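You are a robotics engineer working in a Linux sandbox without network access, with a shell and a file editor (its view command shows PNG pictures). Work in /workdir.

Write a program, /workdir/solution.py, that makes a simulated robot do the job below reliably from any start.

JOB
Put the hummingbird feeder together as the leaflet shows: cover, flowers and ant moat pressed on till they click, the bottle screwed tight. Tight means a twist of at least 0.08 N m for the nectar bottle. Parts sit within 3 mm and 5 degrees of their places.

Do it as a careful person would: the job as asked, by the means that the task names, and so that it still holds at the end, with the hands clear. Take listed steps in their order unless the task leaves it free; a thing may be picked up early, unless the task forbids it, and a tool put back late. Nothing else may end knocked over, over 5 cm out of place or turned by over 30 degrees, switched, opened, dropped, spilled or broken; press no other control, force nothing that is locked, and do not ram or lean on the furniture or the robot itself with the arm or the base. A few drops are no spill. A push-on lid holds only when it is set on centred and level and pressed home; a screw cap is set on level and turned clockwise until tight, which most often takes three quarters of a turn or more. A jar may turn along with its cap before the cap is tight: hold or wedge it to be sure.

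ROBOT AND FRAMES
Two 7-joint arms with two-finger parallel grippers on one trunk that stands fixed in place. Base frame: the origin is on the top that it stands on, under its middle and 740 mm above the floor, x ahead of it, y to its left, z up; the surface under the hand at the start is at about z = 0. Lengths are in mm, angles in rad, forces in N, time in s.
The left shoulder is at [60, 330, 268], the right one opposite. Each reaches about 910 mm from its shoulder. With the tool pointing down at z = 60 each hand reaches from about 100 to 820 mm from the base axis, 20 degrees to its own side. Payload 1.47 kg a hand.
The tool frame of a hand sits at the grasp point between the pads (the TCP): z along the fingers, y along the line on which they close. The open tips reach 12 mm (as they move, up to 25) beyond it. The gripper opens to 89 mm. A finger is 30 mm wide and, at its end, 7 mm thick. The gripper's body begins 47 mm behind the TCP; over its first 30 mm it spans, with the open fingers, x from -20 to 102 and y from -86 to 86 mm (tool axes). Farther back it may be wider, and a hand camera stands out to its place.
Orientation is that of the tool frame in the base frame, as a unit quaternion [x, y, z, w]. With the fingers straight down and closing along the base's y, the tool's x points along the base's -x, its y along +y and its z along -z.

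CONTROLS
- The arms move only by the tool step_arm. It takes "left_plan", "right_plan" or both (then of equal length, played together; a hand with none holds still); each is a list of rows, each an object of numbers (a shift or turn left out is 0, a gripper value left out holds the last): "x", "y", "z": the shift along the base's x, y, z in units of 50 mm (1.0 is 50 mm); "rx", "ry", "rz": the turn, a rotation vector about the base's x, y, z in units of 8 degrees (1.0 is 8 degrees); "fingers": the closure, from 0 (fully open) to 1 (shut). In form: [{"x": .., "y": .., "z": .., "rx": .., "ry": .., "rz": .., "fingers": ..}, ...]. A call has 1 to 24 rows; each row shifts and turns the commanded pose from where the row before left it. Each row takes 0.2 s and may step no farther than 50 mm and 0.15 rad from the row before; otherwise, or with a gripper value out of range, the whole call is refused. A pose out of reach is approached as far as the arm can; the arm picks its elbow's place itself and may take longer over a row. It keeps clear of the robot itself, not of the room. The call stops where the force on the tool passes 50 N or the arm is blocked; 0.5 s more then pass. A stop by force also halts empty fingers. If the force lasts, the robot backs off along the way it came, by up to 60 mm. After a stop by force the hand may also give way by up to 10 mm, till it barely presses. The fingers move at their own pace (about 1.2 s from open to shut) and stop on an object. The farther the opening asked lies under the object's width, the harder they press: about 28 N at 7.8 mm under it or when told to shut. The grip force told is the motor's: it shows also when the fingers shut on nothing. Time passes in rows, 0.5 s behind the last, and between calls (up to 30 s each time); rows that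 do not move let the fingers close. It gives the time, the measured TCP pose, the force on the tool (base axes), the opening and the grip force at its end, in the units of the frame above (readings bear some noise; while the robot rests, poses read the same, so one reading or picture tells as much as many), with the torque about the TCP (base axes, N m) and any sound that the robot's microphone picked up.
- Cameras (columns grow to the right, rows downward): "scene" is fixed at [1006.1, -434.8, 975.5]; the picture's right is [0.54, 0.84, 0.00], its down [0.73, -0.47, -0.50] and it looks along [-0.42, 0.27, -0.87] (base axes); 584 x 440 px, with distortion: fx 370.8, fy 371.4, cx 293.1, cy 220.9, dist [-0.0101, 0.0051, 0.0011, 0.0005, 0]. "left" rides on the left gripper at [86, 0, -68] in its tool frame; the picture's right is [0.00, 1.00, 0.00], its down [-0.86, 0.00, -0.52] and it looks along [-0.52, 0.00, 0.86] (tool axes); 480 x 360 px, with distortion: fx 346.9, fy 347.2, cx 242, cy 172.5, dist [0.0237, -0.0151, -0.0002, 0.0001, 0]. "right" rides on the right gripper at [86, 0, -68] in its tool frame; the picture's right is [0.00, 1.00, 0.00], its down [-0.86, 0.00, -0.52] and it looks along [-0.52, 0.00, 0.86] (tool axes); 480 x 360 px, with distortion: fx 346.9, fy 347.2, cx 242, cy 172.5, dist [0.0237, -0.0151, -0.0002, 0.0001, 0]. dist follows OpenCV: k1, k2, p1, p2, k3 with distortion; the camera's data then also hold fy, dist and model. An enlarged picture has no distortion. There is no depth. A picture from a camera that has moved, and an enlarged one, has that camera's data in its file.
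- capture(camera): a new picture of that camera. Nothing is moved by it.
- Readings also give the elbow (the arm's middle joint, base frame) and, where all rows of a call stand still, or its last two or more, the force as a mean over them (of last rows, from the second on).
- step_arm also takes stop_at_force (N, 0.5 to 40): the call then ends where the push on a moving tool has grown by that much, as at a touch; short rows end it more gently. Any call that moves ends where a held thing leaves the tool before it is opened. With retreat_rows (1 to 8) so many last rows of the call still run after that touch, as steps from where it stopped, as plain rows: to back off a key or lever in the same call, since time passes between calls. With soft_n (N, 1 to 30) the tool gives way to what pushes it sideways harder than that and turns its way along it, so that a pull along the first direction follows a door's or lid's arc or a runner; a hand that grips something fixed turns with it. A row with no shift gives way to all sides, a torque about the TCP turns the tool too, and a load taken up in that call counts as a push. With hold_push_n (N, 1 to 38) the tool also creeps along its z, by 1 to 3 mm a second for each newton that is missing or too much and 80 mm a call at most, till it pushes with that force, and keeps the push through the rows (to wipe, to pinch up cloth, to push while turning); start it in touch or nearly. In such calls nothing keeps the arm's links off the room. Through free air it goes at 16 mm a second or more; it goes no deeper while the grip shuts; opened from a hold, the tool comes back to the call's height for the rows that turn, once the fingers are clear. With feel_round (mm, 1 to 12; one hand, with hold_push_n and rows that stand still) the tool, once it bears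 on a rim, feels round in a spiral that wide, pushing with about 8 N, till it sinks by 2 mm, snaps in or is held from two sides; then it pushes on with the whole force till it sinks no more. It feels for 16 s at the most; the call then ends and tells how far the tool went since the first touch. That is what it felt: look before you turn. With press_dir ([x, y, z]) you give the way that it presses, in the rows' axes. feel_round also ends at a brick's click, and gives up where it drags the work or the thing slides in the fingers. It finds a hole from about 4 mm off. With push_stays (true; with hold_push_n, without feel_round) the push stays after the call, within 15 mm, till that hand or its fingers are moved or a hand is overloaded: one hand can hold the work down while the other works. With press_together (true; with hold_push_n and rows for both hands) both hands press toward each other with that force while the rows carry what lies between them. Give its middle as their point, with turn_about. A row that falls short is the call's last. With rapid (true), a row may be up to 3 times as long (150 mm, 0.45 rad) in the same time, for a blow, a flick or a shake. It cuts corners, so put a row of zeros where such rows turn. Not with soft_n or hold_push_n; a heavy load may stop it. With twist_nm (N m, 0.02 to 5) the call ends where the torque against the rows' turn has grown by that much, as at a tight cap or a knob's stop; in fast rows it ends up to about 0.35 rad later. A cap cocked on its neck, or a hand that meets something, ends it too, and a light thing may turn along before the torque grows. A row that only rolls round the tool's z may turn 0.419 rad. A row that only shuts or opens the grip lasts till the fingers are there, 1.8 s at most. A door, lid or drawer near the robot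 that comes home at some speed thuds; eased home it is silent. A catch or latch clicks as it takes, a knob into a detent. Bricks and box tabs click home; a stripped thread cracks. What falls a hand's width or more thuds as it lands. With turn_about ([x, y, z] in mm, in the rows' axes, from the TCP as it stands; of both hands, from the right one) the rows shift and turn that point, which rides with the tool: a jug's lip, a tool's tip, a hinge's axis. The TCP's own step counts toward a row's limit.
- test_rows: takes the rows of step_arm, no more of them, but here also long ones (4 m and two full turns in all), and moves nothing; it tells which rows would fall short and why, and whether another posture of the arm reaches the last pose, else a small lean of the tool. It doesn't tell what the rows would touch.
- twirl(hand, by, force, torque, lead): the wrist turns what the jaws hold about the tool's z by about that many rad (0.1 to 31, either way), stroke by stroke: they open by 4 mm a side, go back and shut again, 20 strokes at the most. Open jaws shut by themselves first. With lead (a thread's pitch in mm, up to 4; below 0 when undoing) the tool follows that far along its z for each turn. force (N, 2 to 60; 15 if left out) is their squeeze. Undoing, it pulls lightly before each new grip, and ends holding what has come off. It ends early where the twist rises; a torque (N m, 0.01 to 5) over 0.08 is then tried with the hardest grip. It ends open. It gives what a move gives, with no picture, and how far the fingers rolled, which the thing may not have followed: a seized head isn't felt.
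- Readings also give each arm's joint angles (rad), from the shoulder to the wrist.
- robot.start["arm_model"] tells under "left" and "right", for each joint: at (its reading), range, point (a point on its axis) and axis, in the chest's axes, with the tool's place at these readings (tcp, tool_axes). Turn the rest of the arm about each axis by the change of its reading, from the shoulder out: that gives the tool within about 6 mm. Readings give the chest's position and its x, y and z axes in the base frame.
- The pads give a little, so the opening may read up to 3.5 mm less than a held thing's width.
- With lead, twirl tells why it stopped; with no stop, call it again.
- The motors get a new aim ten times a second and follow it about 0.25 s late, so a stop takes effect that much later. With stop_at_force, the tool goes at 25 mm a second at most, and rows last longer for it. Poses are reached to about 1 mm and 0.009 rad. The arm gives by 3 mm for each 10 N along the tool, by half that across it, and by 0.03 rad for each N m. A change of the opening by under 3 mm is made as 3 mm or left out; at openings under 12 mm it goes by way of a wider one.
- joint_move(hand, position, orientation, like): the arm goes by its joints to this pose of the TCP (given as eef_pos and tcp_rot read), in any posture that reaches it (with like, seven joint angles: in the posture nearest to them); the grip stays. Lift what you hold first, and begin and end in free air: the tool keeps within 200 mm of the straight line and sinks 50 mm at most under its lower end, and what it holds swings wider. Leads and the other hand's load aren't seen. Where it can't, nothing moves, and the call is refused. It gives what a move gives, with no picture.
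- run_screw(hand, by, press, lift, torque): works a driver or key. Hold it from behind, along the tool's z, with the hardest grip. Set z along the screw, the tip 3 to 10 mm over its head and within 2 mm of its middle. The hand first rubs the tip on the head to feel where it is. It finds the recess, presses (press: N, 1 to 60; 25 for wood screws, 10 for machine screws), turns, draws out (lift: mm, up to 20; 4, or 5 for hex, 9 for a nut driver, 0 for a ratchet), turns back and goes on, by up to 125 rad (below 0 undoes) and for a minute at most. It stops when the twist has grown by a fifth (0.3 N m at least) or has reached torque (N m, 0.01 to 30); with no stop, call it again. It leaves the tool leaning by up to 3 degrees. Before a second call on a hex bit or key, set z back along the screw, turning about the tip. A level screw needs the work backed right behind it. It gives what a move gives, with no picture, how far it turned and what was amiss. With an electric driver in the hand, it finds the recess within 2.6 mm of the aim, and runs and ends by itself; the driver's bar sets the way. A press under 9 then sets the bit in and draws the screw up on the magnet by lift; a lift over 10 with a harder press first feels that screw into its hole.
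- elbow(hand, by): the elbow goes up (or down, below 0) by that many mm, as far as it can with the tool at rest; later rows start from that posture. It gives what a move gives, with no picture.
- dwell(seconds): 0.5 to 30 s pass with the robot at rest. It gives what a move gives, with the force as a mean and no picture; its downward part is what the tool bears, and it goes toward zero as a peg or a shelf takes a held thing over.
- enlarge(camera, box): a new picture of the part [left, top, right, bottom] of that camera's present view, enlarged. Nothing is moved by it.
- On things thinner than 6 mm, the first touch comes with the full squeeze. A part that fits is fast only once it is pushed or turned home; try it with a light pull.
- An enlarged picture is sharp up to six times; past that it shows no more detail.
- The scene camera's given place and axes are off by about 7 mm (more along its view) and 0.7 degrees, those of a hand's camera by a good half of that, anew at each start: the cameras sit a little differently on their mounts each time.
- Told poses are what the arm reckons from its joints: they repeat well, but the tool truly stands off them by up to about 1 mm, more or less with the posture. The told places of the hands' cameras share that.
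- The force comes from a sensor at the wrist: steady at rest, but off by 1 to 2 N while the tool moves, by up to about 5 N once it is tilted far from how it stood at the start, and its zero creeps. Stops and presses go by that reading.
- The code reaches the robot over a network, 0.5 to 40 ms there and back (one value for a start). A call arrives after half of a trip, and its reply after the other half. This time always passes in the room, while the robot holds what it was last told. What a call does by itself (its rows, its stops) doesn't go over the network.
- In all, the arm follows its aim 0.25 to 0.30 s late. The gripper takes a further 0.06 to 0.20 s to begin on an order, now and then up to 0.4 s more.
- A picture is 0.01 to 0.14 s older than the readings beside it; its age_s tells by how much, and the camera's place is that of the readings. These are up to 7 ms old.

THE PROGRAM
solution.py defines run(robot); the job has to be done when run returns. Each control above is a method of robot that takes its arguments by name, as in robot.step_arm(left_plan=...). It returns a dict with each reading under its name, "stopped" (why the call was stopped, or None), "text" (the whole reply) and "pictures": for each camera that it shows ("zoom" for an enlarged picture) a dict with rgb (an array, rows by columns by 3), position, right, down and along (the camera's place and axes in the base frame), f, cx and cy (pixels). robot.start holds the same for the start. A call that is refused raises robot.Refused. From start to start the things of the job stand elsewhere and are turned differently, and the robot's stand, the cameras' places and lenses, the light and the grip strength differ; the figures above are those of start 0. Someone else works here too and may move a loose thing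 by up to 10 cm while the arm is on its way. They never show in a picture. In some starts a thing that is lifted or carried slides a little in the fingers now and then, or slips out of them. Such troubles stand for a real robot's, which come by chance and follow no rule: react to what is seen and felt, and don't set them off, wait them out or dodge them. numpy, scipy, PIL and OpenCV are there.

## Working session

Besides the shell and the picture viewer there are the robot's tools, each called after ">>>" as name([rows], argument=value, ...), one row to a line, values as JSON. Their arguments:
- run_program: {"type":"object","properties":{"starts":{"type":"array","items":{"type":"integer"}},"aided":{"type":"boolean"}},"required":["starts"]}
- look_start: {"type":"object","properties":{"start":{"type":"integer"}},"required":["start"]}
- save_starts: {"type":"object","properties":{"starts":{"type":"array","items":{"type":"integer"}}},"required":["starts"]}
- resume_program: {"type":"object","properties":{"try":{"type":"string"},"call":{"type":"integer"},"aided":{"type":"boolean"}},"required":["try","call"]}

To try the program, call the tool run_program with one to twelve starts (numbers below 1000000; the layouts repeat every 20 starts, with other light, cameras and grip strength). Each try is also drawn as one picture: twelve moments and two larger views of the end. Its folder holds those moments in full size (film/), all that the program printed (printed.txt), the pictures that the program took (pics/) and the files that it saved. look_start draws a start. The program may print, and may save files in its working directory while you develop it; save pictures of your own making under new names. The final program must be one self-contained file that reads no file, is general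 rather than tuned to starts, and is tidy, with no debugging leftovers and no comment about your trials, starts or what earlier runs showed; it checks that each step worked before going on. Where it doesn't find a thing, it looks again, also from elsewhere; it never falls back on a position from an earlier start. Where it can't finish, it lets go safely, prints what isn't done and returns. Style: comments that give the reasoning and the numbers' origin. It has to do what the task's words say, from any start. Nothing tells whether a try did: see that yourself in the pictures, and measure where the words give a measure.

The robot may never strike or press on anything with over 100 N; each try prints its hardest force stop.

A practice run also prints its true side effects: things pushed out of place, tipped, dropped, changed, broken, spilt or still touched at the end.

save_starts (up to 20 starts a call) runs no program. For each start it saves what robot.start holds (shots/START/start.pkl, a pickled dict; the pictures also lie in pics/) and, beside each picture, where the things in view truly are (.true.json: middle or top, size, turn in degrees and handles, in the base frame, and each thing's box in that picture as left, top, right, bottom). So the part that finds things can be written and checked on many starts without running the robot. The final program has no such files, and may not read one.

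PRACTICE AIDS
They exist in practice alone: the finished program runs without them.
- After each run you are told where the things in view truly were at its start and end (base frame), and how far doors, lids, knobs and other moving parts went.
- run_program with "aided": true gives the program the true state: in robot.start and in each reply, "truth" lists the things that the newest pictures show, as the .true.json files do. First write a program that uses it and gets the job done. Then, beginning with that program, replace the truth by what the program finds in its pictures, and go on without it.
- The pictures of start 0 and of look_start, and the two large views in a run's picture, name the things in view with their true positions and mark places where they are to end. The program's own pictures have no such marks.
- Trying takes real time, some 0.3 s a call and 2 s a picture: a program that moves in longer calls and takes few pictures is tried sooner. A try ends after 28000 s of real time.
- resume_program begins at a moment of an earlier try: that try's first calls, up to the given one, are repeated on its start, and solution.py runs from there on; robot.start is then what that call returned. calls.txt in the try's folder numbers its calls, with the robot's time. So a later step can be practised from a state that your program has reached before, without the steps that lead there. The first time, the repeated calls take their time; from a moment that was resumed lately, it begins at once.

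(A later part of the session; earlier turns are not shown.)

```bash
cd /workdir && cat src/20_arm.py
```

```text
# ---------------------------------------------------------------- arm model and path planning

# The chain of robot.start["arm_model"] with all joints turned back to zero: joints 1, 3, 5, 7
# turn about their link's z, the others about y. The left arm counts the z joints backward.
SHOULDER = {'left': vec(60, 330, 268), 'right': vec(60, -330, 268)}
SENSE = {'left': vec(-1, 1, -1, 1, -1, 1, -1), 'right': np.ones(7)}
LINKS = np.array([[0, 0, 0], [0, 0, 0], [0, 0, 293], [52.5, 0, 0], [-77.5, 0, 342.5], [0, 0, 0],
                  [-76, 0, 97]])
FLANGE_TO_TCP = 149.8
WRIST_TO_TCP = LINKS[6, 2] + FLANGE_TO_TCP
UPPER_ARM, FOREARM = length(LINKS[2] + LINKS[3]), length(LINKS[4])
# The joints' ranges less 0.1 rad. Joint 4 also stays bent: the arm does not stretch fully.
JOINT_LOW = vec(-2.95, -1.92, -2.95, 0.73, -2.95, -1.56, -2.95)
JOINT_HIGH = vec(2.95, 1.96, 2.95, 3.06, 2.95, 3.0, 2.95)
ELBOW_SWINGS = (0, 0.5, -0.5, 1.0, -1.0, 1.5, -1.5)  # the angles of joint 3 that are tried

# Balls that fill the left arm's outline as the scene camera shows it: link, x, y, z, radius.
# The right arm is its mirror image.
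ARM_BALLS = np.array([
    (0, 0, 0, -240, 62), (0, 0, 0, -170, 50), (0, 0, 0, -115, 50), (0, 0, 0, -60, 50),
    (0, 0, 10, 0, 55), (1, 0, -80, 0, 56), (1, 0, -76, 65, 53), (1, 0, -55, 125, 50),
    (1, 0, 0, 150, 48), (2, 0, 0, -90, 48), (2, 25, 0, -45, 48), (2, 52, -10, 0, 54),
    (3, 0, 76, 0, 54), (3, -35, 70, 45, 51), (3, -70, 55, 95, 47), (3, -77, 0, 115, 46),
    (3, -77, 0, 170, 43), (4, 0, 0, -120, 43), (4, 0, 45, -70, 40), (4, 0, 58, 0, 47),
    (5, 0, -20, 0, 47), (5, -76, 0, -5, 49), (5, -76, 0, 45, 47), (5, -76, 0, 90, 45)], float)
ARM_LINK = ARM_BALLS[:, 0].astype(int)
# The robot's camera mast on the base origin: foot, bracket, backward-leaning tube and head.
MAST_BALLS = np.array(
    [(0, 0, 20, 50), (0, 0, 60, 44), (30, 0, 100, 34), (-30, 0, 100, 36), (-80, 0, 100, 36),
     (-130, 0, 800, 85)] + [(-10 - 0.254 * h, 0, 110 + h, 26) for h in range(0, 640, 35)], float)
# The robot itself keeps the fingers 85 mm from the axes of the arms' feet.
FOOT_GUARDS = np.array([(*at[:2], z, 78.5) for at in SHOULDER.values() for z in (5, 35, 65, 95)])
NO_BALLS = np.zeros((0, 4))


def hand_balls(width):
    """Balls (x, y, z, radius) that fill the gripper and its camera, in the tool frame. They get finer
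    toward the finger tips, which are 30 mm wide and 7 mm thick and have to pass closest to things."""
    tip, half = tip_reach(width), width / 2
    balls = [(45, 0, -105, 16), (66, 0, -90, 14), (86, 0, -73, 23)]
    for side in (-1, 1):
        balls += [(0, 14 * side, -122, 40), (0, 18 * side, -84, 38),
                  (0, side * (38 + half * 0.6), tip - 70, 20), (0, side * (half + 20), tip - 46, 17)]
        for x in (-11.5, 0, 11.5):
            balls += [(x, side * (half + 3.5), tip - up, 3.7) for up in (3.7, 12, 22)]
        balls += [(0, side * (half + 7), tip - up, 8) for up in (16, 28)]
    return np.array(balls, float)


def chain(hand, joints):
    """Origins and rotations of the seven links for a batch of joint vectors."""
    joints = np.atleast_2d(joints) * SENSE[hand]
    at = np.tile(SHOULDER[hand], (len(joints), 1))
    rot = np.tile(np.eye(3), (len(joints), 1, 1))
    origins, rotations = [], []
    for i in range(7):
        at = at + rot @ LINKS[i]
        c, s = np.cos(joints[:, i, None]), np.sin(joints[:, i, None])
        x, y, z = rot[..., 0], rot[..., 1], rot[..., 2]
        rot = np.stack([c * x - s * z, y, s * x + c * z] if i % 2 else
                       [c * x + s * y, c * y - s * x, z], -1)
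        origins.append(at)
        rotations.append(rot)
    return np.stack(origins, 1), np.stack(rotations, 1)


def tool_of(origins, rotations):
    """The tool's poses. Its frame is the last link's, turned half round."""
    return origins[:, 6] + rotations[:, 6, :, 2] * FLANGE_TO_TCP, rotations[:, 6] * vec(-1, -1, 1)


def tool_at(hand, joints):
    position, rotation = tool_of(*chain(hand, joints))
    return position[0], rotation[0]


def arm_centres(hand, origins, rotations):
    offsets = ARM_BALLS[:, 1:4] * vec(1, np.sign(SHOULDER[hand][1]), 1)
    return origins[:, ARM_LINK] + np.einsum('nmij,mj->nmi', rotations[:, ARM_LINK], offsets)


def placed(balls, positions, rotations):
    """The balls' centres for each of a batch of poses."""
    return positions[:, None] + np.einsum('nij,mj->nmi', rotations, balls[:, :3])


def robot_balls(hand, joints, width):
    links = chain(hand, joints)
    gripper = hand_balls(width)
    return np.vstack([np.c_[arm_centres(hand, *links)[0], ARM_BALLS[:, 4]],
                      np.c_[placed(gripper, *tool_of(*links))[0], gripper[:, 3]]])


def first_postures(hand, positions, rotations, swings, flips):
    """Closed-form postures that ignore the wrist's 76 mm offset; Newton steps finish them."""
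    wrist = positions - rotations[:, :, 2] * WRIST_TO_TCP - SHOULDER[hand]
    far = np.clip(np.linalg.norm(wrist, axis=1), 170, 620)  # the elbow neither folded nor stretched
    # By the law of cosines. With the elbow's offsets the arm is straightest at a bend of 0.4.
    bend = 0.4 + np.arccos((far ** 2 - UPPER_ARM ** 2 - FOREARM ** 2) / (2 * UPPER_ARM * FOREARM))
    out = LINKS[3, 0] + LINKS[4, 0] * np.cos(bend) + LINKS[4, 2] * np.sin(bend)
    vx, vy = out * np.cos(swings), out * np.sin(swings)
    vz = LINKS[2, 2] - LINKS[4, 0] * np.sin(bend) + LINKS[4, 2] * np.cos(bend)
    lean = np.arccos(np.clip(wrist[:, 2] / np.hypot(vx, vz), -0.95, 0.95)) - np.arctan2(vx, vz)
    joints = np.zeros((len(wrist), 7))
    joints[:, 0] = (np.arctan2(wrist[:, 1], wrist[:, 0])
                    - np.arctan2(vy, np.cos(lean) * vx + np.sin(lean) * vz))
    joints[:, 1], joints[:, 2], joints[:, 3] = lean, swings, bend
    rest = chain(hand, joints * SENSE[hand])[1][:, 3].transpose(0, 2, 1) @ (rotations * vec(-1, -1, 1))
    joints[:, 4] = np.arctan2(flips * rest[:, 1, 2], flips * rest[:, 0, 2])
    joints[:, 5] = flips * np.arccos(np.clip(rest[:, 2, 2], -1, 1))
    joints[:, 6] = np.arctan2(flips * rest[:, 2, 1], -flips * rest[:, 2, 0])
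    return joints * SENSE[hand]


def solve_joints(hand, positions, rotations, joints):
    """Damped Newton steps with joint 3, the elbow's swing, held. Also says which rows arrived, to
    0.06 mm. Shifts are divided by 300 mm, about a link's length, to weigh like turns."""
    joints, moving = joints.copy(), [0, 1, 3, 4, 5, 6]
    arrived, todo = np.zeros(len(joints), bool), np.arange(len(joints))
    for _ in range(25):
        origins, links = chain(hand, joints[todo])
        at, rot = tool_of(origins, links)
        error = np.c_[(positions[todo] - at) / 300, 0.5 * np.cross(rot, rotations[todo], axis=1).sum(2)]
        done = (np.abs(error).max(1) < 2e-4) & ((rot * rotations[todo]).sum((1, 2)) > 2.9)
        arrived[todo[done]] = True
        axes = np.stack([links[:, i, :, 2 - i % 2] * SENSE[hand][i] for i in moving], 1)
        slope = np.concatenate([np.cross(axes, at[:, None] - origins[:, moving]) / 300, axes], 2)
        step = np.linalg.solve(slope @ slope.transpose(0, 2, 1) + 1e-3 * np.eye(6),
                               slope @ error[..., None])[..., 0]
        step *= np.minimum(1, 0.4 / (np.abs(step).max(1, keepdims=True) + 1e-9))
        todo, step = todo[~done], step[~done]
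        if not len(todo):
            break
        joints[np.ix_(todo, moving)] += step
    joints = (joints + np.pi) % (2 * np.pi) - np.pi
    return joints, arrived & (joints > JOINT_LOW).all(1) & (joints < JOINT_HIGH).all(1)


def bulges(hand, start, end):
    """Whether the tool strays far on a straight leg in joint space. From 200 mm aside or 50 mm down
    joint_move takes a way of its own instead, which does not mind the room; a third is kept spare."""
    places = tool_of(*chain(hand, np.linspace(start, end, 25)))[0]
    aside = np.linalg.norm(places[:, None] - np.linspace(places[0], places[-1], 25), axis=-1).min(1)
    return aside.max() > 130 or places[:, 2].min() < places[[0, -1], 2].min() - 30


def ball_gaps(centres, radii, others):
    """Least gap of each row of balls to a fixed set of balls."""
    squares = ((centres ** 2).sum(-1)[..., None] - 2 * centres @ others[:, :3].T
               + (others[:, :3] ** 2).sum(-1))
    return ((np.sqrt(np.maximum(squares, 0)) - others[:, 3]).min(-1) - radii).min(-1)


class Space:
    """What one arm must keep clear of, with its present opening and load.

    Things on the table are upright columns (x, y, radius, top). Walls are not measured: the arm
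    stays inside a fence drawn round the places that are known to be free. Gaps come in three
    rows: to the table with what lies low on it, to what stands tall, and to the robot itself."""

    def __init__(self, hand, width, columns, fixed, free_discs, load, barred):
        self.hand, self.columns, self.fixed, self.barred = hand, columns, fixed, barred
        self.gripper = np.vstack([hand_balls(width), load])
        self.fence = (free_discs[:, :2] @ COMPASS[:, :2].T + free_discs[:, 2:]).max(0)

    def room_gaps(self, centres, radii):
        """The first two rows of gaps, for each single ball. Over 40 mm they need not be exact."""
        floor = np.minimum(centres[..., 2], (self.fence - centres @ COMPASS.T).min(-1)) - radii
        gaps = np.stack([floor, np.full(floor.shape, 99.0)])
        for tall, row in enumerate(gaps):
            columns = self.columns[(self.columns[:, 3] > TALL) == tall].astype('f4')
            low = centres[..., 2] - radii < columns[:, 3].max(initial=-99) + 40
            if len(columns) and low.any():
                at = centres[low].astype('f4')
                beside = np.hypot(at[:, :1] - columns[:, 0], at[:, 1:2] - columns[:, 1]) - columns[:, 2]
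                above = at[:, 2:] - columns[:, 3]
                near = np.where((beside > 0) & (above > 0), np.hypot(beside, above),
                                np.maximum(beside, above)).min(1)
                row[low] = np.minimum(row[low], near - np.broadcast_to(radii, low.shape)[low])
        return gaps

    def overlaps(self, positions, rotations):
        """How deep the tool and its load stand in things, summed over their balls."""
        gaps = self.room_gaps(placed(self.gripper, positions, rotations), self.gripper[:, 3])
        return np.maximum(-gaps.min(0), 0).sum(-1)

    def tool_gaps(self, positions, rotations):
        """The gaps of the tool and its load; those to the robot less 8 mm for its rough model."""
        centres, radii = placed(self.gripper, positions, rotations), self.gripper[:, 3]
        to_robot = ball_gaps(centres, radii, np.vstack([self.fixed, FOOT_GUARDS])) - 8
        return np.vstack([self.room_gaps(centres, radii).min(-1), to_robot])

    def way_gaps(self, positions, rotations, least):
        """The tool's smallest gap on each way: at its stops, then between them, till it is under least."""
        count, stops = positions.shape[:2]
        gaps = np.full(count, np.inf)
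        for share, stop in product((0, 0.5, 0.25, 0.75), range(stops)):
            open_ = gaps >= least
            if open_.any() and (stop or not share):
                at = (1 - share) * positions[open_, stop] + share * positions[open_, stop - 1]
                gaps[open_] = np.minimum(gaps[open_], self.tool_gaps(at, rotations[open_, stop]).min(0))
        return gaps

    def arm_gaps(self, joints):
        """The links' gaps, less 8 mm for the rough model."""
        links = chain(self.hand, joints)
        centres, radii = arm_centres(self.hand, *links), ARM_BALLS[:, 4]
        to_room = self.room_gaps(centres[:, ARM_LINK > 1], radii[ARM_LINK > 1]).min(-1)
        for posture in self.barred:  # each bars 0.25 rad round it
            to_room[1] = np.minimum(to_room[1], 200 * np.abs(joints - posture)[:, :6].max(1) - 42)
        to_robot = ball_gaps(centres[:, ARM_LINK > 0], radii[ARM_LINK > 0], self.fixed)
        outer = np.concatenate([centres[:, ARM_LINK > 3], placed(self.gripper, *tool_of(*links))], 1)
        sizes = np.r_[radii[ARM_LINK > 3], self.gripper[:, 3]]
        for pick, own in ((slice(None), ARM_LINK < 2), (slice(-len(self.gripper), None), ARM_LINK == 3)):
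            apart = np.linalg.norm(outer[:, pick, None] - centres[:, None, own], axis=-1) - radii[own]
            to_robot = np.minimum(to_robot, (apart.min(-1) - sizes[pick]).min(-1))
        return np.vstack([to_room, to_robot]) - 8

    def gaps(self, joints):
        return np.minimum(self.arm_gaps(joints), self.tool_gaps(*tool_of(*chain(self.hand, joints))))

    def postures(self, ways, now=None, least_gap=0.0):
        """For ways (equally long lists of poses, gone through in straight lines) the cost and the
        first joint vector of the best posture of each; the cost is infinite where none is clear.
        The cost favours room to spare, a raised elbow, joints off their ends and little travel."""
        positions = np.array([[pose[0] for pose in way] for way in ways])
        rotations = np.array([[pose[1] for pose in way] for way in ways])
        count, stops = positions.shape[:2]
        costs, best = np.full(count, np.inf), np.zeros((count, 7))
        room = self.way_gaps(positions, rotations, least_gap)
        wrists = positions - rotations[..., 2] * WRIST_TO_TCP - SHOULDER[self.hand]
        # Upper arm, forearm and the wrist's offset come to 725 mm.
        usable = (room >= least_gap) & (np.linalg.norm(wrists, axis=-1).max(1) < 720)
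        way, swings, flips = (grid.ravel() for grid in np.meshgrid(np.flatnonzero(usable), ELBOW_SWINGS,
                                                                  (1.0, -1.0), indexing='ij'))
        if not len(way):
            return costs, best
        first = joints = first_postures(self.hand, positions[way, 0], rotations[way, 0], swings, flips)
        cost = 0.5 * swings ** 2 + 0.6 * (flips < 0) + 0.12 * np.clip(8 - room[way], 0, None)
        for stop in range(stops):
            reached, good = solve_joints(self.hand, positions[way, stop], rotations[way, stop], joints)
            if stop:  # a jump of a joint means another posture, which no straight line leads to
                good &= np.abs(reached - joints).max(1) < 1.0
            way, cost, joints = way[good], cost[good], reached[good]
            first = first[good] if stop else joints
            if not len(way):
                return costs, best
            gaps = self.arm_gaps(joints).min(0)
            spare = np.minimum(joints - JOINT_LOW, JOINT_HIGH - joints).min(1)
            strain = 0.05 * np.clip(25 - gaps, 0, None) + 4 * np.clip(0.25 - spare, 0, None)
            cost = cost + np.where(gaps > 0, strain / stops, np.inf)
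        if now is not None:
            travel = np.abs(first - now)
            cost = cost + 0.2 * travel.max(1) + 0.05 * travel.sum(1)
        for i in np.argsort(-cost):
            costs[way[i]], best[way[i]] = cost[i], first[i]
        return costs, best

    def path(self, start, goal, trail, spare, search):
        """Joint vectors whose straight joint-space legs are clear by spare mm, or None. It tries
        the direct way, ways over the top and back along the trail; with search set, any way."""
        at_ends = self.gaps(np.array([start, goal])).T[..., None]
        # The robot's own way strays some mm from such a leg, and what is tall is easily upset.
        spares = spare * vec(1, 2.2, 1)[:, None]

        def free_share(a, b):
            """How much of a leg is clear. Steps per rad go by each joint's lever, for about 25 mm each."""
            steps = np.linspace(a, b, int(np.abs(b - a) @ vec(30, 30, 20, 20, 12, 12, 6)) + 3)
            # Right beside an end that itself has less to spare, less will do.
            wanted = np.minimum(spares, np.minimum(*(
                gaps - 3 + 1.7 * spares * np.abs(steps - end).max(1)
                for gaps, end in zip(at_ends, (start, goal)))))
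            for i in range(0, len(steps), 20):
                clear = (self.gaps(steps[i:i + 20]) >= wanted[:, i:i + 20]).all(0)
                if not clear.all():
                    return max(i + clear.argmin() - 1, 0) / (len(steps) - 1)
            return 1.0

        def raised(joints, by):
            at, rotation = tool_at(self.hand, joints)
            higher, good = solve_joints(self.hand, (at + by * Z)[None], rotation[None], joints[None])
            return list(higher[good])

        def shortened(nodes):
            legs, i = [], 0
            while i < len(nodes) - 1:
                i = next((j for j in range(len(nodes) - 1, i, -1)
                          if free_share(nodes[i], nodes[j]) == 1), None)
                if i is None:
                    return None
                legs.append(nodes[i])
            return legs

        if search:
            nodes = grown_path(start, goal, free_share)
            return nodes and shortened(nodes)
        for by, back in ((40, []), (110, []), (220, []), (110, trail[::-1])):
            legs = shortened([start] + raised(start, by) + back + raised((start + goal) / 2, by)
                             + raised(goal, by) + [goal])
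            if legs:
                return legs
        return None


def grown_path(start, goal, free_share):
    """Grows a tree from each end, one toward random postures and the other after it, till they
    meet. free_share(a, b) tells how much of the way from a to b is clear. The postures stay within
    0.9 rad of the ends, which keeps the arm from swinging wide."""
    random = np.random.default_rng(0)
    low = np.maximum(np.minimum(start, goal) - 0.9, JOINT_LOW)
    high = np.minimum(np.maximum(start, goal) + 0.9, JOINT_HIGH)
    trees = [[start]], [[goal]]  # each node is kept as the whole branch that leads to it

    def grow(tree, aim, most):
        branch = min(tree, key=lambda each: length(each[-1] - aim))
        step = (aim - branch[-1]) * min(1, most / (length(aim - branch[-1]) + 1e-9))
        share = free_share(branch[-1], branch[-1] + step)
        if share == 1 or share * length(step) > 0.05:
            tree.append(branch + [branch[-1] + share * step])
        return tree[-1][-1]

    for round_ in range(300):
        leader, follower = trees[round_ % 2], trees[1 - round_ % 2]
        aim = random.uniform(low, high)
        if round_ % 6 > 1:  # mostly plain postures, with the elbow up and the fingers down
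            aim[[2, 4, 5]] = 0, 0, np.clip(np.pi - aim[1] - aim[3], JOINT_LOW[5], JOINT_HIGH[5])
        reached = grow(leader, aim, 0.8)
        if length(grow(follower, reached, np.inf) - reached) < 1e-6:
            return trees[0][-1] + trees[1][-1][-2::-1]
    return None
```

```bash
cd /workdir && sed -n 360,680p src/60_job.py
```

```text
        shifts = np.vstack([reach * COMPASS for reach in (0, 40, 80, 120)])
        rotations = np.tile(rotation, (len(shifts), 1, 1))
        costs = np.linalg.norm(shifts, axis=1) / 10 + sum(
            weight * space.overlaps(at + share * shifts + up * Z, rotations)
            for weight, share, up in ((1, 1, LIFT), (0.3, 1, 10), (0.3, 0.6, 10), (0.3, 0.3, 10)))
        shift = shifts[costs.argmin()]
        if shift.any():
            for step in (10 * Z, 10 * Z + shift):
                rig.feel(hand, (at + step, rotation), 5)
            at = at + shift
        rig.line(hand, (at + LIFT * Z, rotation))
        self.check_hold()

    def holding(self):
        """The jaws are told to shut, so they close in on nothing once the part is gone."""
        return self.rig.width(self.held.hand) > 0.7 * self.held.width

    def check_hold(self):
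        if not self.holding():
            raise Failed(f'the {self.held.part.name} slipped out')

    def note_load(self):
        (at, rotation), balls = self.held.pose, self.held.part.shape.balls
        self.rig.load[self.held.hand] = np.c_[at + balls[:, :3] @ rotation.T, balls[:, 3]]

    def look_in_hand(self):
        """Measures the held part, which can slide and turn between the pads."""
        held = self.held
        shape = HELD_RING if held.part is self.table.ring else held.part.shape
        middle = shape.middle(compose(self.rig.pose(held.hand), held.pose))
        view = self.rig.close_up(held.hand, middle, shape.size + 20)
        pose, share = measure_held(shape, held.gripped, view)
        if share < 0.5:
            return held.part.doubt('is not in the fingers as it should be')
        held.pose = pose
        if length(pose[0] - held.gripped[0]) > 4:
            held.gripped = pose
        self.note_load()

    def carry(self, ways, costs):
        """Takes the held part to the top of the best of the ways, and returns that way's bottom."""
        held = self.held
        self.rig.use(held.hand)
        space = self.rig.space(held.hand, held.grip.opening, loaded=False)
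        choice = self.rig.reach(held.hand, ways, costs, space, -1)
        self.check_hold()
        return ways[choice][1]

    def put_down(self, targets):
        """Sets the held part on the table: at a target, else where it came from, else right below."""
        held, goal = self.held, None
        back = [[shifted(held.origin, LIFT * Z), held.origin]], 0
        for ways, costs in (put_ways(held, targets), back):
            with suppress(NoWay):
                goal = goal or self.carry(ways, costs)
        tool = self.rig.pose(held.hand)
        below = shifted(tool, -held.part.shape.lowest(compose(tool, held.pose)) * Z)
        self.rig.feel(held.hand, goal or below)
        self.release()

    def release(self):
        """Opens the fingers and draws back. A part that is not mounted is guessed to be below."""
        rig, held = self.rig, self.held
        part, tool = held.part, rig.pose(held.hand)
        rig.fingers(held.hand, held.grip.opening)
        self.held, rig.load[held.hand] = None, NO_BALLS
        if part not in self.table.mounted:
            pose = compose(tool, held.pose)
            self.table.guess(part, part.shape.middle(pose), pose[1])
        rig.line(held.hand, drawn_back(tool, part.kind.back))

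    def recover(self):
        """After a mishap: gets the hands out of tight places, and empty."""
        rig = self.rig
        if self.held and (not self.holding() or self.held.part in self.table.mounted):
            self.release()
        for hand in HANDS:
            pose = rig.pose(hand)
            if rig.space(hand, loaded=False).gaps(rig.joints(hand)).min() < 15 and pose[0][2] < 250:
                loaded = len(rig.load[hand])
                rig.feel(hand, shifted(pose, LIFT * Z) if loaded else drawn_back(pose, 70), 10)
        if self.held:
            spot = self.handy_spot(self.held.part, rig.pose(self.held.hand)[0])
            self.put_down(self.rests(self.held.part, spot))

    # ------------------------------------------------------------ tight corners

    def find(self, part):
        """Locates a loose part. A flower can hide under the ring, so the feeder is moved off it."""
        try:
            self.table.locate(part)
        except Missing:
            if part in self.table.flowers and part.given_room_by.count(self.table.ring) < 3:
                part.given_room_by.append(self.table.ring)
                self.shove()
            raise

    def make_room(self, part):
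        """Does one more thing for a part that no hand gets at, the safest first."""
        rig, table = self.rig, self.table
        for hand, out in product(HANDS, (0.0, 0.9)):
            if from_shoulder(hand, part.place) < 150:  # the shoulder's bulge may hang over it
                rig.use(hand)
                rig.park(hand, out)
                if self.move(part, self.handy_spot(part, part.place)):
                    return
        for each in table.neighbours(part, part.shape.size / 2 + part.leeway - 80):
            if each in part.given_room_by or each is table.board:
                continue
            part.given_room_by.append(each)
            if each not in table.mounted:
                table.locate(each)
                away = each.place + 120 * unit(each.place - part.place)
                if self.move(each, self.handy_spot(each, away)):
                    return
            elif each is table.ring and self.shove(part):
                return
        # A push is the least sure, so first the arm is allowed some way beyond the fence.
        if not (part in table.flowers and part.leeway > 150 and self.nudge(part)):
            part.leeway = min(part.leeway + 75, 300)
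            raise Failed(f'no hand gets at the {part.name}')

    def shove(self, away_from=None):
        """Slides the feeder 80 mm over the table. The open fingers cradle the ring's rim, which
        they meet 93 mm from the axis, with their tips just over a flower that may lie there."""
        table = self.table
        table.locate_feeder()
        centre = table.frame[0]
        costs = sum(table.spot_costs(centre + far * COMPASS, table.ring, 120, table.mounted)
                    for far in (40, 80))
        if away_from is not None:
            costs += 6 * COMPASS @ unit(away_from.place - centre)
        ways = [sweep_way((centre - 103 * way + (30 + tip_reach(OPEN)) * Z,
                           turn(azimuth(way) * Z) @ DOWN), 90 * way) for way in COMPASS]
        gone = self.sweep(ways, costs, OPEN, table.mounted)
        if gone is not None:
            table.set_frame(centre + gone * 8 / 9, table.frame[1])
            table.locate_feeder()
        return gone is not None

    def nudge(self, flower):
        """Pushes a flower some 70 mm over the table with the tips of the shut fingers."""
        ways, costs = nudge_ways(self.table, flower)
        gone = self.sweep(ways, costs, 0, [flower])
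        if gone is not None:
            self.table.guess(flower, flower.place + gone * 7 / 8, flower.pose[1])
        return gone is not None

    def sweep(self, ways, costs, opening, pushed):
        """Goes along the best of the ways. Returns how far that went sideways, or None."""
        rig = self.rig
        for hand in rig.free_hands(ways[0][0][0]):
            rig.use(hand)
            rig.fingers(hand, opening)
            with suppress(NoWay):
                choice = rig.reach(hand, ways, costs, rig.space(hand, without=pushed), 0.5)
                _, start, _, end, _ = ways[choice]
                if rig.feel(hand, start) < 3:
                    rig.feel(hand, end, 8)
                gone = (rig.pose(hand)[0] - start[0]) * (1, 1, 0)
                rig.shift(hand, LIFT * Z - gone / 10)
                return gone
        return None

    # ------------------------------------------------------------ joining

    def insert(self, seat):
        """Lowers the held part into its seat, as far as it goes without force."""
        rig, table, held = self.rig, self.table, self.held
        part, hand, kind = held.part, held.hand, held.part.kind
        self.carry(*put_ways(held, [Target(table.place_of(seat))]))
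        rig.clicked = False
        # The chamfers catch a part from 2 mm off; after two misses it is tried that far aside.
        for aside in (0 * X, 0 * X, 2.5 * X, -2.5 * X, 2.5 * Y, -2.5 * Y):
            self.look_in_hand()
            if not table.track(hand, held):
                if not self.peek():
                    table.locate_feeder()
                self.carry(*put_ways(held, [Target(table.place_of(seat))]))
                self.look_in_hand()
            rotation = rig.pose(hand)[1] @ held.pose[1]
            upright = swing(rotation[:, 2], Z) @ rotation
            if self.lower(compose((table.place_of(seat) + aside, upright), invert(held.pose))):
                if part is table.cover:
                    table.frame = table.frame[0], upright
                table.mount(part, seat + kind.loose * Z)
                return
        raise Failed(f'the {part.name} does not go in')

    def peek(self):
        """Tracks the feeder from a pose nearby in which the held part hides less of it. That keeps
        the part low, whereas it has to wait high up if the other hand must come and look."""
        rig, held, anchor = self.rig, self.held, self.table.anchor
        view = rig.capture(held.hand)
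        view.hide(held.part.shape, compose(view.tool, held.pose))
        at, rotation = view.tool
        shifts = np.vstack([0 * X, 70 * COMPASS[::2], 120 * COMPASS[1::2]])
        poses = [(at + shift + up * Z, turn(nod * rotation[:, 1]) @ rotation)
                 for shift, up, nod in product(shifts, (15, 60), (0, 0.4, -0.4))]
        # Load and fingers keep their place in the picture, so it is as if the feeder moved.
        shown = [shown_share(anchor.shape, compose(view.tool, compose(invert(pose), anchor.pose)), view)
                 for pose in poses]
        with suppress(NoWay):
            rig.reach(held.hand, [[pose] for pose in poses], -10 * np.array(shown), least_gap=10)
        return self.table.track(held.hand, held)

    def lower(self, goal):
        """One try at the seat. The part is in if it stops nearer to where it sits loose than to the rim.
        If it stays on the rim, it is raised again."""
        rig, hand, kind = self.rig, self.held.hand, self.held.part.kind
        rig.tare(hand)
        # Each move takes up what the one before missed by.
        for height in (kind.entry + HOVER / 2, kind.entry + 5, -1):
            if rig.feel(hand, shifted(goal, height * Z)) > 2.5:
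                break
        self.check_hold()
        stop = rig.pose(hand)
        if rig.clicked or stop[0][2] - goal[0][2] < min(kind.loose + 4, (kind.loose + kind.entry) / 2):
            return True
        rig.line(hand, shifted(stop, 8 * Z))
        if rig.force_at_rest(hand)[2] < -1:  # it has caught after all, and the feeder hangs on it
            rig.feel(hand, stop)
            return True
        rig.line(hand, shifted(goal, (kind.entry + HOVER) * Z))
        return False

    def press(self, hand, part):
        """Bears down harder and harder till the part clicks or the fingers slide down it, then
        eases off. The arm yields like a spring, so each 3 mm that it is sent on add about 5 N. Push
        fits take up to 45 N, and the robot stops itself at 50 N.

        Under load it also creeps sideways, and a few N on the moat would pry the cover off. So it
        gives way to that force."""
        rig = self.rig
        start, sent = rig.pose(hand)[0], np.zeros(3)
        while (self.loose_fits(part) and rig.force(hand)[2] < 43 and sent[2] > -60
               and start[2] - rig.pose(hand)[0][2] < part.kind.loose + 3):
            step = rig.force(hand) * (0.5, 0.5, 0) - 3 * Z
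            rig.shift(hand, step)
            sent += step
        rig.shift(hand, rig.pose(hand)[0] - start - sent)

    def come_above(self, part, opening, height, rise):
        """Brings a hand, fingers down, over a mounted part. Returns it and the pose in which the
        finger tips are at a height over the part's foot."""
        rig, table = self.rig, self.table

        def goal(rotation):
            return part.pose[0] + (height + tip_reach(opening)) * Z, rotation

        for hand in rig.free_hands(part.place):
            rig.use(hand)
            rig.fingers(hand, opening)
            poses = [goal(turn(yaw * Z) @ DOWN) for yaw in around(12)]
            try:
                choice = rig.reach(hand, [[shifted(pose, rise * Z), pose] for pose in poses],
                                   space=rig.space(hand, without=[part]), least_gap=-1)
            except NoWay:
                continue
            if not table.track(hand):
                table.locate_feeder()
                raise Failed('the feeder was not where it had been')
            rig.line(hand, shifted(goal(poses[choice][1]), (rise - 10) * Z))
            return hand, goal(poses[choice][1])
        raise NoWay(f'no hand gets over the {part.name}')

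    def tamp(self, part):
        """Presses a part home with the finger tips on its top, where they cannot slide."""
        rig = self.rig
        hand, goal = self.come_above(part, *part.kind.tamp, 35)
        rig.tare(hand)
        rig.feel(hand, shifted(goal, -5 * Z))
        if abs(rig.pose(hand)[0][2] - goal[0][2]) < 3.5:  # else the tips are not on its top
            self.press(hand, part)
        rig.shift(hand, 35 * Z)

    def screw(self, bottle):
        """Turns the bottle clockwise in strokes of the wrist. The push keeps the thread in mesh and
        wedges the feeder on the table, which then holds about 0.2 N m against the turning. The jaws
        open to 72 mm round the 54 mm body and take its upper 45 mm."""
        rig = self.rig
        hand, goal = self.come_above(bottle, 72, 75, 70)
        standing = rig.feel(hand, goal) < 3
        first, last = rig.free_roll(hand, [bottle])
        zero, turned, tight = rig.twist(hand), 0.0, False
        while standing and not tight and turned < 32:
            rig.roll(hand, first - rig.spin(hand), 0.41)
            rig.fingers(hand, 0)
            standing = abs(rig.width(hand) - 54) < 3
            if standing:
                # The thread has about two turns. Past three, the feeder must be turning along.
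                push = 15 if turned < 19 else 21
                if rig.roll(hand, last - 0.9 - first, 0.21, hold_push_n=push, twist_nm=0.06):
                    tight = self.tighten(hand, push, zero)
                turned += max(rig.spin(hand) - first, 1)
                rig.push(hand, 1.5)  # eases off, or the arm would spring down as the jaws open
            rig.fingers(hand, 72)
        rig.shift(hand, 70 * Z)
        if not standing:
            self.table.unmount(bottle)
            raise Failed('the bottle does not stand in the cover')
        if not tight:
            raise Failed('the bottle does not get tight')

    def tighten(self, hand, push, zero):
        """Turns on in small steps, as a stop by twist gives a little back, till the twist is twice
        the 0.08 N m that is asked, or has stayed well over it."""
        over = 0
        for _ in range(8):
            self.rig.roll(hand, 0.1, 0.21, hold_push_n=push)
            twist = abs(self.rig.twist(hand) - zero)
            over = over + 1 if twist > 0.105 else 0
            if twist > 0.155 or over == 4:
                return True
        return False


def run(robot):
    Job(robot).run()
```

```bash
cd /workdir && cat src/10_base.py src/33_kinds.py
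```

```text
"""Assembles the hummingbird feeder in the leaflet's order: ring, cover, flowers, bottle, moat.

The hands' cameras survey the table. Each part is then measured in a close-up, by fitting its shape to
the picture's edges, and taken with a grip that also suits its seat. Over the feeder both are measured
again, and the part is lowered by touch. A push fit counts as home when its click is heard, the bottle
when the wrist feels the twist.

Lengths are mm, forces N and angles rad. A pose is a pair (position, 3x3 rotation) in the base frame.
Figures of the robot come from its description and its arm model, those of the parts from close-ups.
Costs only rank choices that are all feasible: a cost of 1 stands for one mild drawback.
"""
from contextlib import suppress
from dataclasses import dataclass, replace
from functools import cached_property
from itertools import product

import cv2
import numpy as np
from scipy.spatial.transform import Rotation

X, Y, Z = np.eye(3)
HANDS = ('left', 'right')
DOWN = np.diag([-1.0, 1.0, -1.0])  # fingers down, closing along y, camera on the robot's side
OPEN = 89.0  # the gripper's widest opening
TALL = 75.0  # over every loose part: the 54 mm bottle on the 12 mm drying board lies lower


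class Failed(Exception):
    """A step did not work; it may be tried again."""


class NoWay(Failed):
    """No clear posture or path was found."""


class Missing(Failed):
    """A part was sought in vain."""


def vec(*values):
    return np.array(values, float)


def unit(v):
    return v / (np.linalg.norm(v, axis=-1, keepdims=True) + 1e-12)


def length(v):
    return float(np.linalg.norm(v))


def turn(rotvec):
    return Rotation.from_rotvec(rotvec).as_matrix()


def turn_between(start, end):
    return Rotation.from_matrix(end @ start.T).as_rotvec()


def heading(angle):
    return vec(np.cos(angle), np.sin(angle), 0)


def azimuth(v):
    return float(np.arctan2(v[1], v[0]))


def angle_between(a, b):
    return float(np.arccos(np.clip(unit(a) @ unit(b), -1, 1)))


def swing(a, b):
    """The smallest rotation that takes direction a to direction b."""
    axis = np.cross(a, b)
    if length(axis) < 1e-9:
        axis = np.cross(a, X if abs(a[0]) < 0.9 else Y)
    return turn(unit(axis) * angle_between(a, b))


def around(count, start=0.0):
    return start + np.arange(count) * 2 * np.pi / count


COMPASS = np.array([heading(angle) for angle in around(16)])


def compose(a, b):
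    return a[0] + a[1] @ b[0], a[1] @ b[1]


def invert(a):
    return -a[1].T @ a[0], a[1].T


def shifted(pose, by):
    return pose[0] + by, pose[1]


def best_of(fits):
    """Of tuples that begin with a pose and its merit, the best."""
    return max(fits, key=lambda each: each[1])


def tip_reach(width):
    """How far the finger tips stand beyond the TCP: they swing on 55 mm links, from 12 mm
    when open to 25 mm when nearly shut."""
    return np.sqrt(55.0 ** 2 - (width / 2 - 9.0) ** 2) - 30.0


# ---------------------------------------------------------------- what is known of each kind of part

@dataclass(eq=False)
class Grip:
    """A way to hold a part: tool poses in the part's frame that differ by a turn about its axis."""
    poses: list
    width: float  # what the jaws read on the part
    opening: float  # to come and go with
    cost: float
    seats: bool = True  # whether the part can be put into the feeder so

    def on(self, pose):
        """The tool's poses on a part. Being round, a lying one counts as rolled to x upward."""
        at, rotation = pose
        if lying(pose):
            rotation = leaning(tilt_of(pose), [azimuth(-rotation[:, 2])])[0]
        return [compose((at, rotation), each) for each in self.poses]


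def side_grips(width, opening, low, tilts, radius=0.0, deeper=0.0, short=None, best=0.0, cost=0.0,
               seats=True, yaws=24):
    """Jaws that close square to the part's axis, at a radius from it. The fingers' lowest corner is
    at height low and short of the axis. A tilt above zero leans them with the camera underneath.
    The 15 mm are half a finger's width."""
    grips = []
    for tilt in tilts:
        along = np.sin(tilt) * X - np.cos(tilt) * Z
        # The more the fingers lean, the nearer to the axis their lowest corner has to come.
        before = max(15 * (1 - abs(tilt) / 0.7), -4) if short is None else short
        tips = vec(np.sign(tilt) * (15 * abs(np.cos(tilt)) - before), radius, low + 15 * abs(np.sin(tilt)))
        pose = tips + (deeper - tip_reach(width)) * along, np.c_[np.cross(Y, along), Y, along]
        poses = [compose((np.zeros(3), turn(yaw * Z)), pose) for yaw in around(yaws)]
        grips.append(Grip(poses, width, opening, cost + 1.5 * abs(tilt - best), seats))
    return grips


def edge_grips():
    """Only the fingers' edge on a flower's bud, 3 to 5 mm of it: for one that stands by an arm."""
    return [grip for tilt, low, short in ((0.25, 10.8, 22), (0.35, 11.6, 17), (0.5, 11.9, 12))
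            for grip in side_grips(13.8, 21, low, both_ways(tilt), short=short, cost=4, seats=False,
                                   yaws=48)]


def port_grips():
    """Jaws on one of the cover's ports, which reach it 40 mm farther off than those on its boss."""
    grip, = side_grips(19, 30, 14.5, [-1.1], cost=4, seats=False)
    return [replace(grip, poses=[shifted(pose, port) for port in PORTS for pose in grip.poses])]


def petal_grips():
    """Jaws across a flower's two side petals. They pass outside all of it, so the fingers may come
    from any side of that line: straight down on it as it lies, or aslant to turn it over."""
    grips = []
    for angle, cost in ((1.53, 0.0), (0.72, 1.0), (2.16, 1.0)):
        along = vec(-np.sin(angle), 0, -np.cos(angle))
        at = PETALS[1] * X + 10.1 * Z + (4.5 - tip_reach(29.3)) * along  # the tips 4.5 mm past that line
        grips += [Grip([(at, np.c_[np.cross(side, along), side, along])], 29.3, 41, cost, False)
                  for side in (Y, -Y)]
    return grips


def rough_grips(tilt):
    """Jaws round all of a flower that lies at a tilt, at any heading: to get it out of a corner.
    For the tightest corners the fingers lean far over, or take it with their edge."""
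    table = invert(FLOWER.standing(leaning(tilt, [0])[0], np.zeros(3)))
    grips = (side_grips(28, 41, 2.5, [0] + both_ways(0.45, 0.85, 1.2), cost=4, seats=False)
             + side_grips(28, 37, 2.5, both_ways(0.25), short=21, cost=6, seats=False))
    return [replace(grip, poses=[compose(table, pose) for pose in grip.poses]) for grip in grips]


def leaning(tilt, yaws):
    """Rotations that tip a part over by tilt, its x axis upward, toward each of the yaws."""
    return [turn(yaw * Z) @ turn(-tilt * Y) for yaw in yaws]


def both_ways(*tilts):
    return [side * tilt for tilt in tilts for side in (1, -1)]


@dataclass(eq=False)
class Kind:
    name: str
    shape: Shape
    pattern: list  # how it looks from above, as bands for TopView.places
    rests: list  # for each way in which it can lie, its rotations at several yaws
    grips: list = ()
    lay: tuple = (0.0,)  # the tilts at which it is handier than as it lay, the best first
    back: float = 55.0  # how far the fingers draw back to be clear of it
    seat: float = 0.0  # the height of its foot in the finished feeder
    entry: float = 0.0  # how far above its seat it first meets the feeder
    loose: float = 0.0  # how far above its seat it stops till it is pressed or screwed
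    tamp: tuple = ()  # the opening and the height at which the finger tips can bear on its top
    snags: list = ()  # columns on it that the fingers must miss
    half: float = 0.0  # half the length of its pattern's middle line
    tries: int = 3  # how many of the best-covering yaws are worth a fit
    enough: float = 0.55  # the share of its contour that shows that it is there


UPRIGHT = [[np.eye(3)]]
# A flower stands on either end, or lies on its petals and its stem (41 degrees) or bud (124).
FLOWER_RESTS = [[rotation @ turn(roll * Z)
                 for rotation in leaning(tilt, around(yaws)) for roll in around(15)[:3]]
                for tilt, yaws in ((0, 1), (0.72, 16), (2.16, 16), (np.pi, 1))]
DISC = [('red', 0, 55, 1), ('red', 70, 82, -1)]
# Widths and heights follow from the shapes. Each opening leaves 4 to 9 mm a side: more than a close-up
# errs by, yet little enough to get between things. The basin is taken by its wall, the ring by its
# rim, the cover by its boss, a flower by its bud, the bottle and the moat round their bodies.
KINDS = {kind.name: kind for kind in (
    # Seen from above, only the dark hole in its middle tells the cover from the basin.
    Kind('basin', BASIN, DISC + [('dark', 0, 11, -0.3)], UPRIGHT,
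         side_grips(5.5, 22, 23, [0] + both_ways(0.35, 0.6), radius=57.5)),
    Kind('ring', RING, [('dark', 80, 91, 1), ('dark', 100, 112, -1), ('dark', 20, 50, -1)], UPRIGHT,
         side_grips(8, 19, 7, [0] + both_ways(0.35, 0.6), radius=86.5), seat=18.4, entry=20,
         snags=[(*r * heading(a)[:2], 3, 16) for a in around(6) for r in (68, 74, 80)]),
    Kind('cover', COVER, DISC, [leaning(0, around(24)[:6])],
         side_grips(38.8, 50, 15, (0, 0.4, -0.4, -0.7, -1.0)) + port_grips(),
         seat=30, entry=8.5, loose=2.3, tamp=(20, 30), tries=6,
         snags=[(0, 0, 19, 30)] + [(*port[:2], 9.5, 24) for port in PORTS]),
    Kind('flower', FLOWER, [('yellow', 0, 11, 1), ('yellow', 20, 30, -0.7)], FLOWER_RESTS,
         side_grips(13.8, 25, 13.2, [0] + both_ways(0.25, 0.5, 0.75), best=0.25)
         + side_grips(13.8, 21, 16, [0] + both_ways(0.5), best=0.25, cost=1)
         + side_grips(13.8, 21, 13.2, both_ways(1.1), cost=3, seats=False)
         + edge_grips() + petal_grips() + rough_grips(0.72) + rough_grips(2.16),
         lay=(0, 0.9), seat=45, entry=9, loose=1.5, tamp=(0, 24.7), enough=0.65),
    # The bottle goes in only with the camera on the neck's side, where it sees neck and boss.
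    Kind('bottle', BOTTLE, [('pink', 0, 22, 1), ('pink', 36, 46, -1)],
         [leaning(np.pi / 2 + lean, around(20)) for lean in (0, 0.2, -0.2)],
         side_grips(53.6, 72, 52, (0.8, 1.05), deeper=3)
         + side_grips(53.6, 72, 52, both_ways(np.pi / 2, 1.2, 1.95, 2.3), deeper=3, seats=False)
         + side_grips(27.5, 38, -12, both_ways(np.pi / 2, 1.95, 2.3), deeper=3, cost=4, seats=False)
         + side_grips(53.6, 64, 78, both_ways(np.pi / 2, 1.2, 0.8, 0.5), deeper=3, cost=4, seats=False),
         lay=(), back=85, seat=44.5, entry=15.5, loose=8.5, half=25, tries=4, enough=0.6),
    # From far under a held moat the camera would not see the feeder.
    Kind('moat', MOAT, [('red', 0, 24, 1), ('red', 36, 48, -1)], UPRIGHT + [leaning(np.pi / 2, around(12))],
         side_grips(54.5, 70, 17, (0, -0.4, 0.4, -0.8, -1.1), best=-0.1)
         + side_grips(54.5, 70, 17, (0.8, 1.1), seats=False),
         seat=152, entry=12.5, loose=1.5, tamp=(0, 56)),
    Kind('board', BOARD, [('wood', 0, 32, 1), ('wood', 42, 56, -1)], UPRIGHT, half=137),
)}
```

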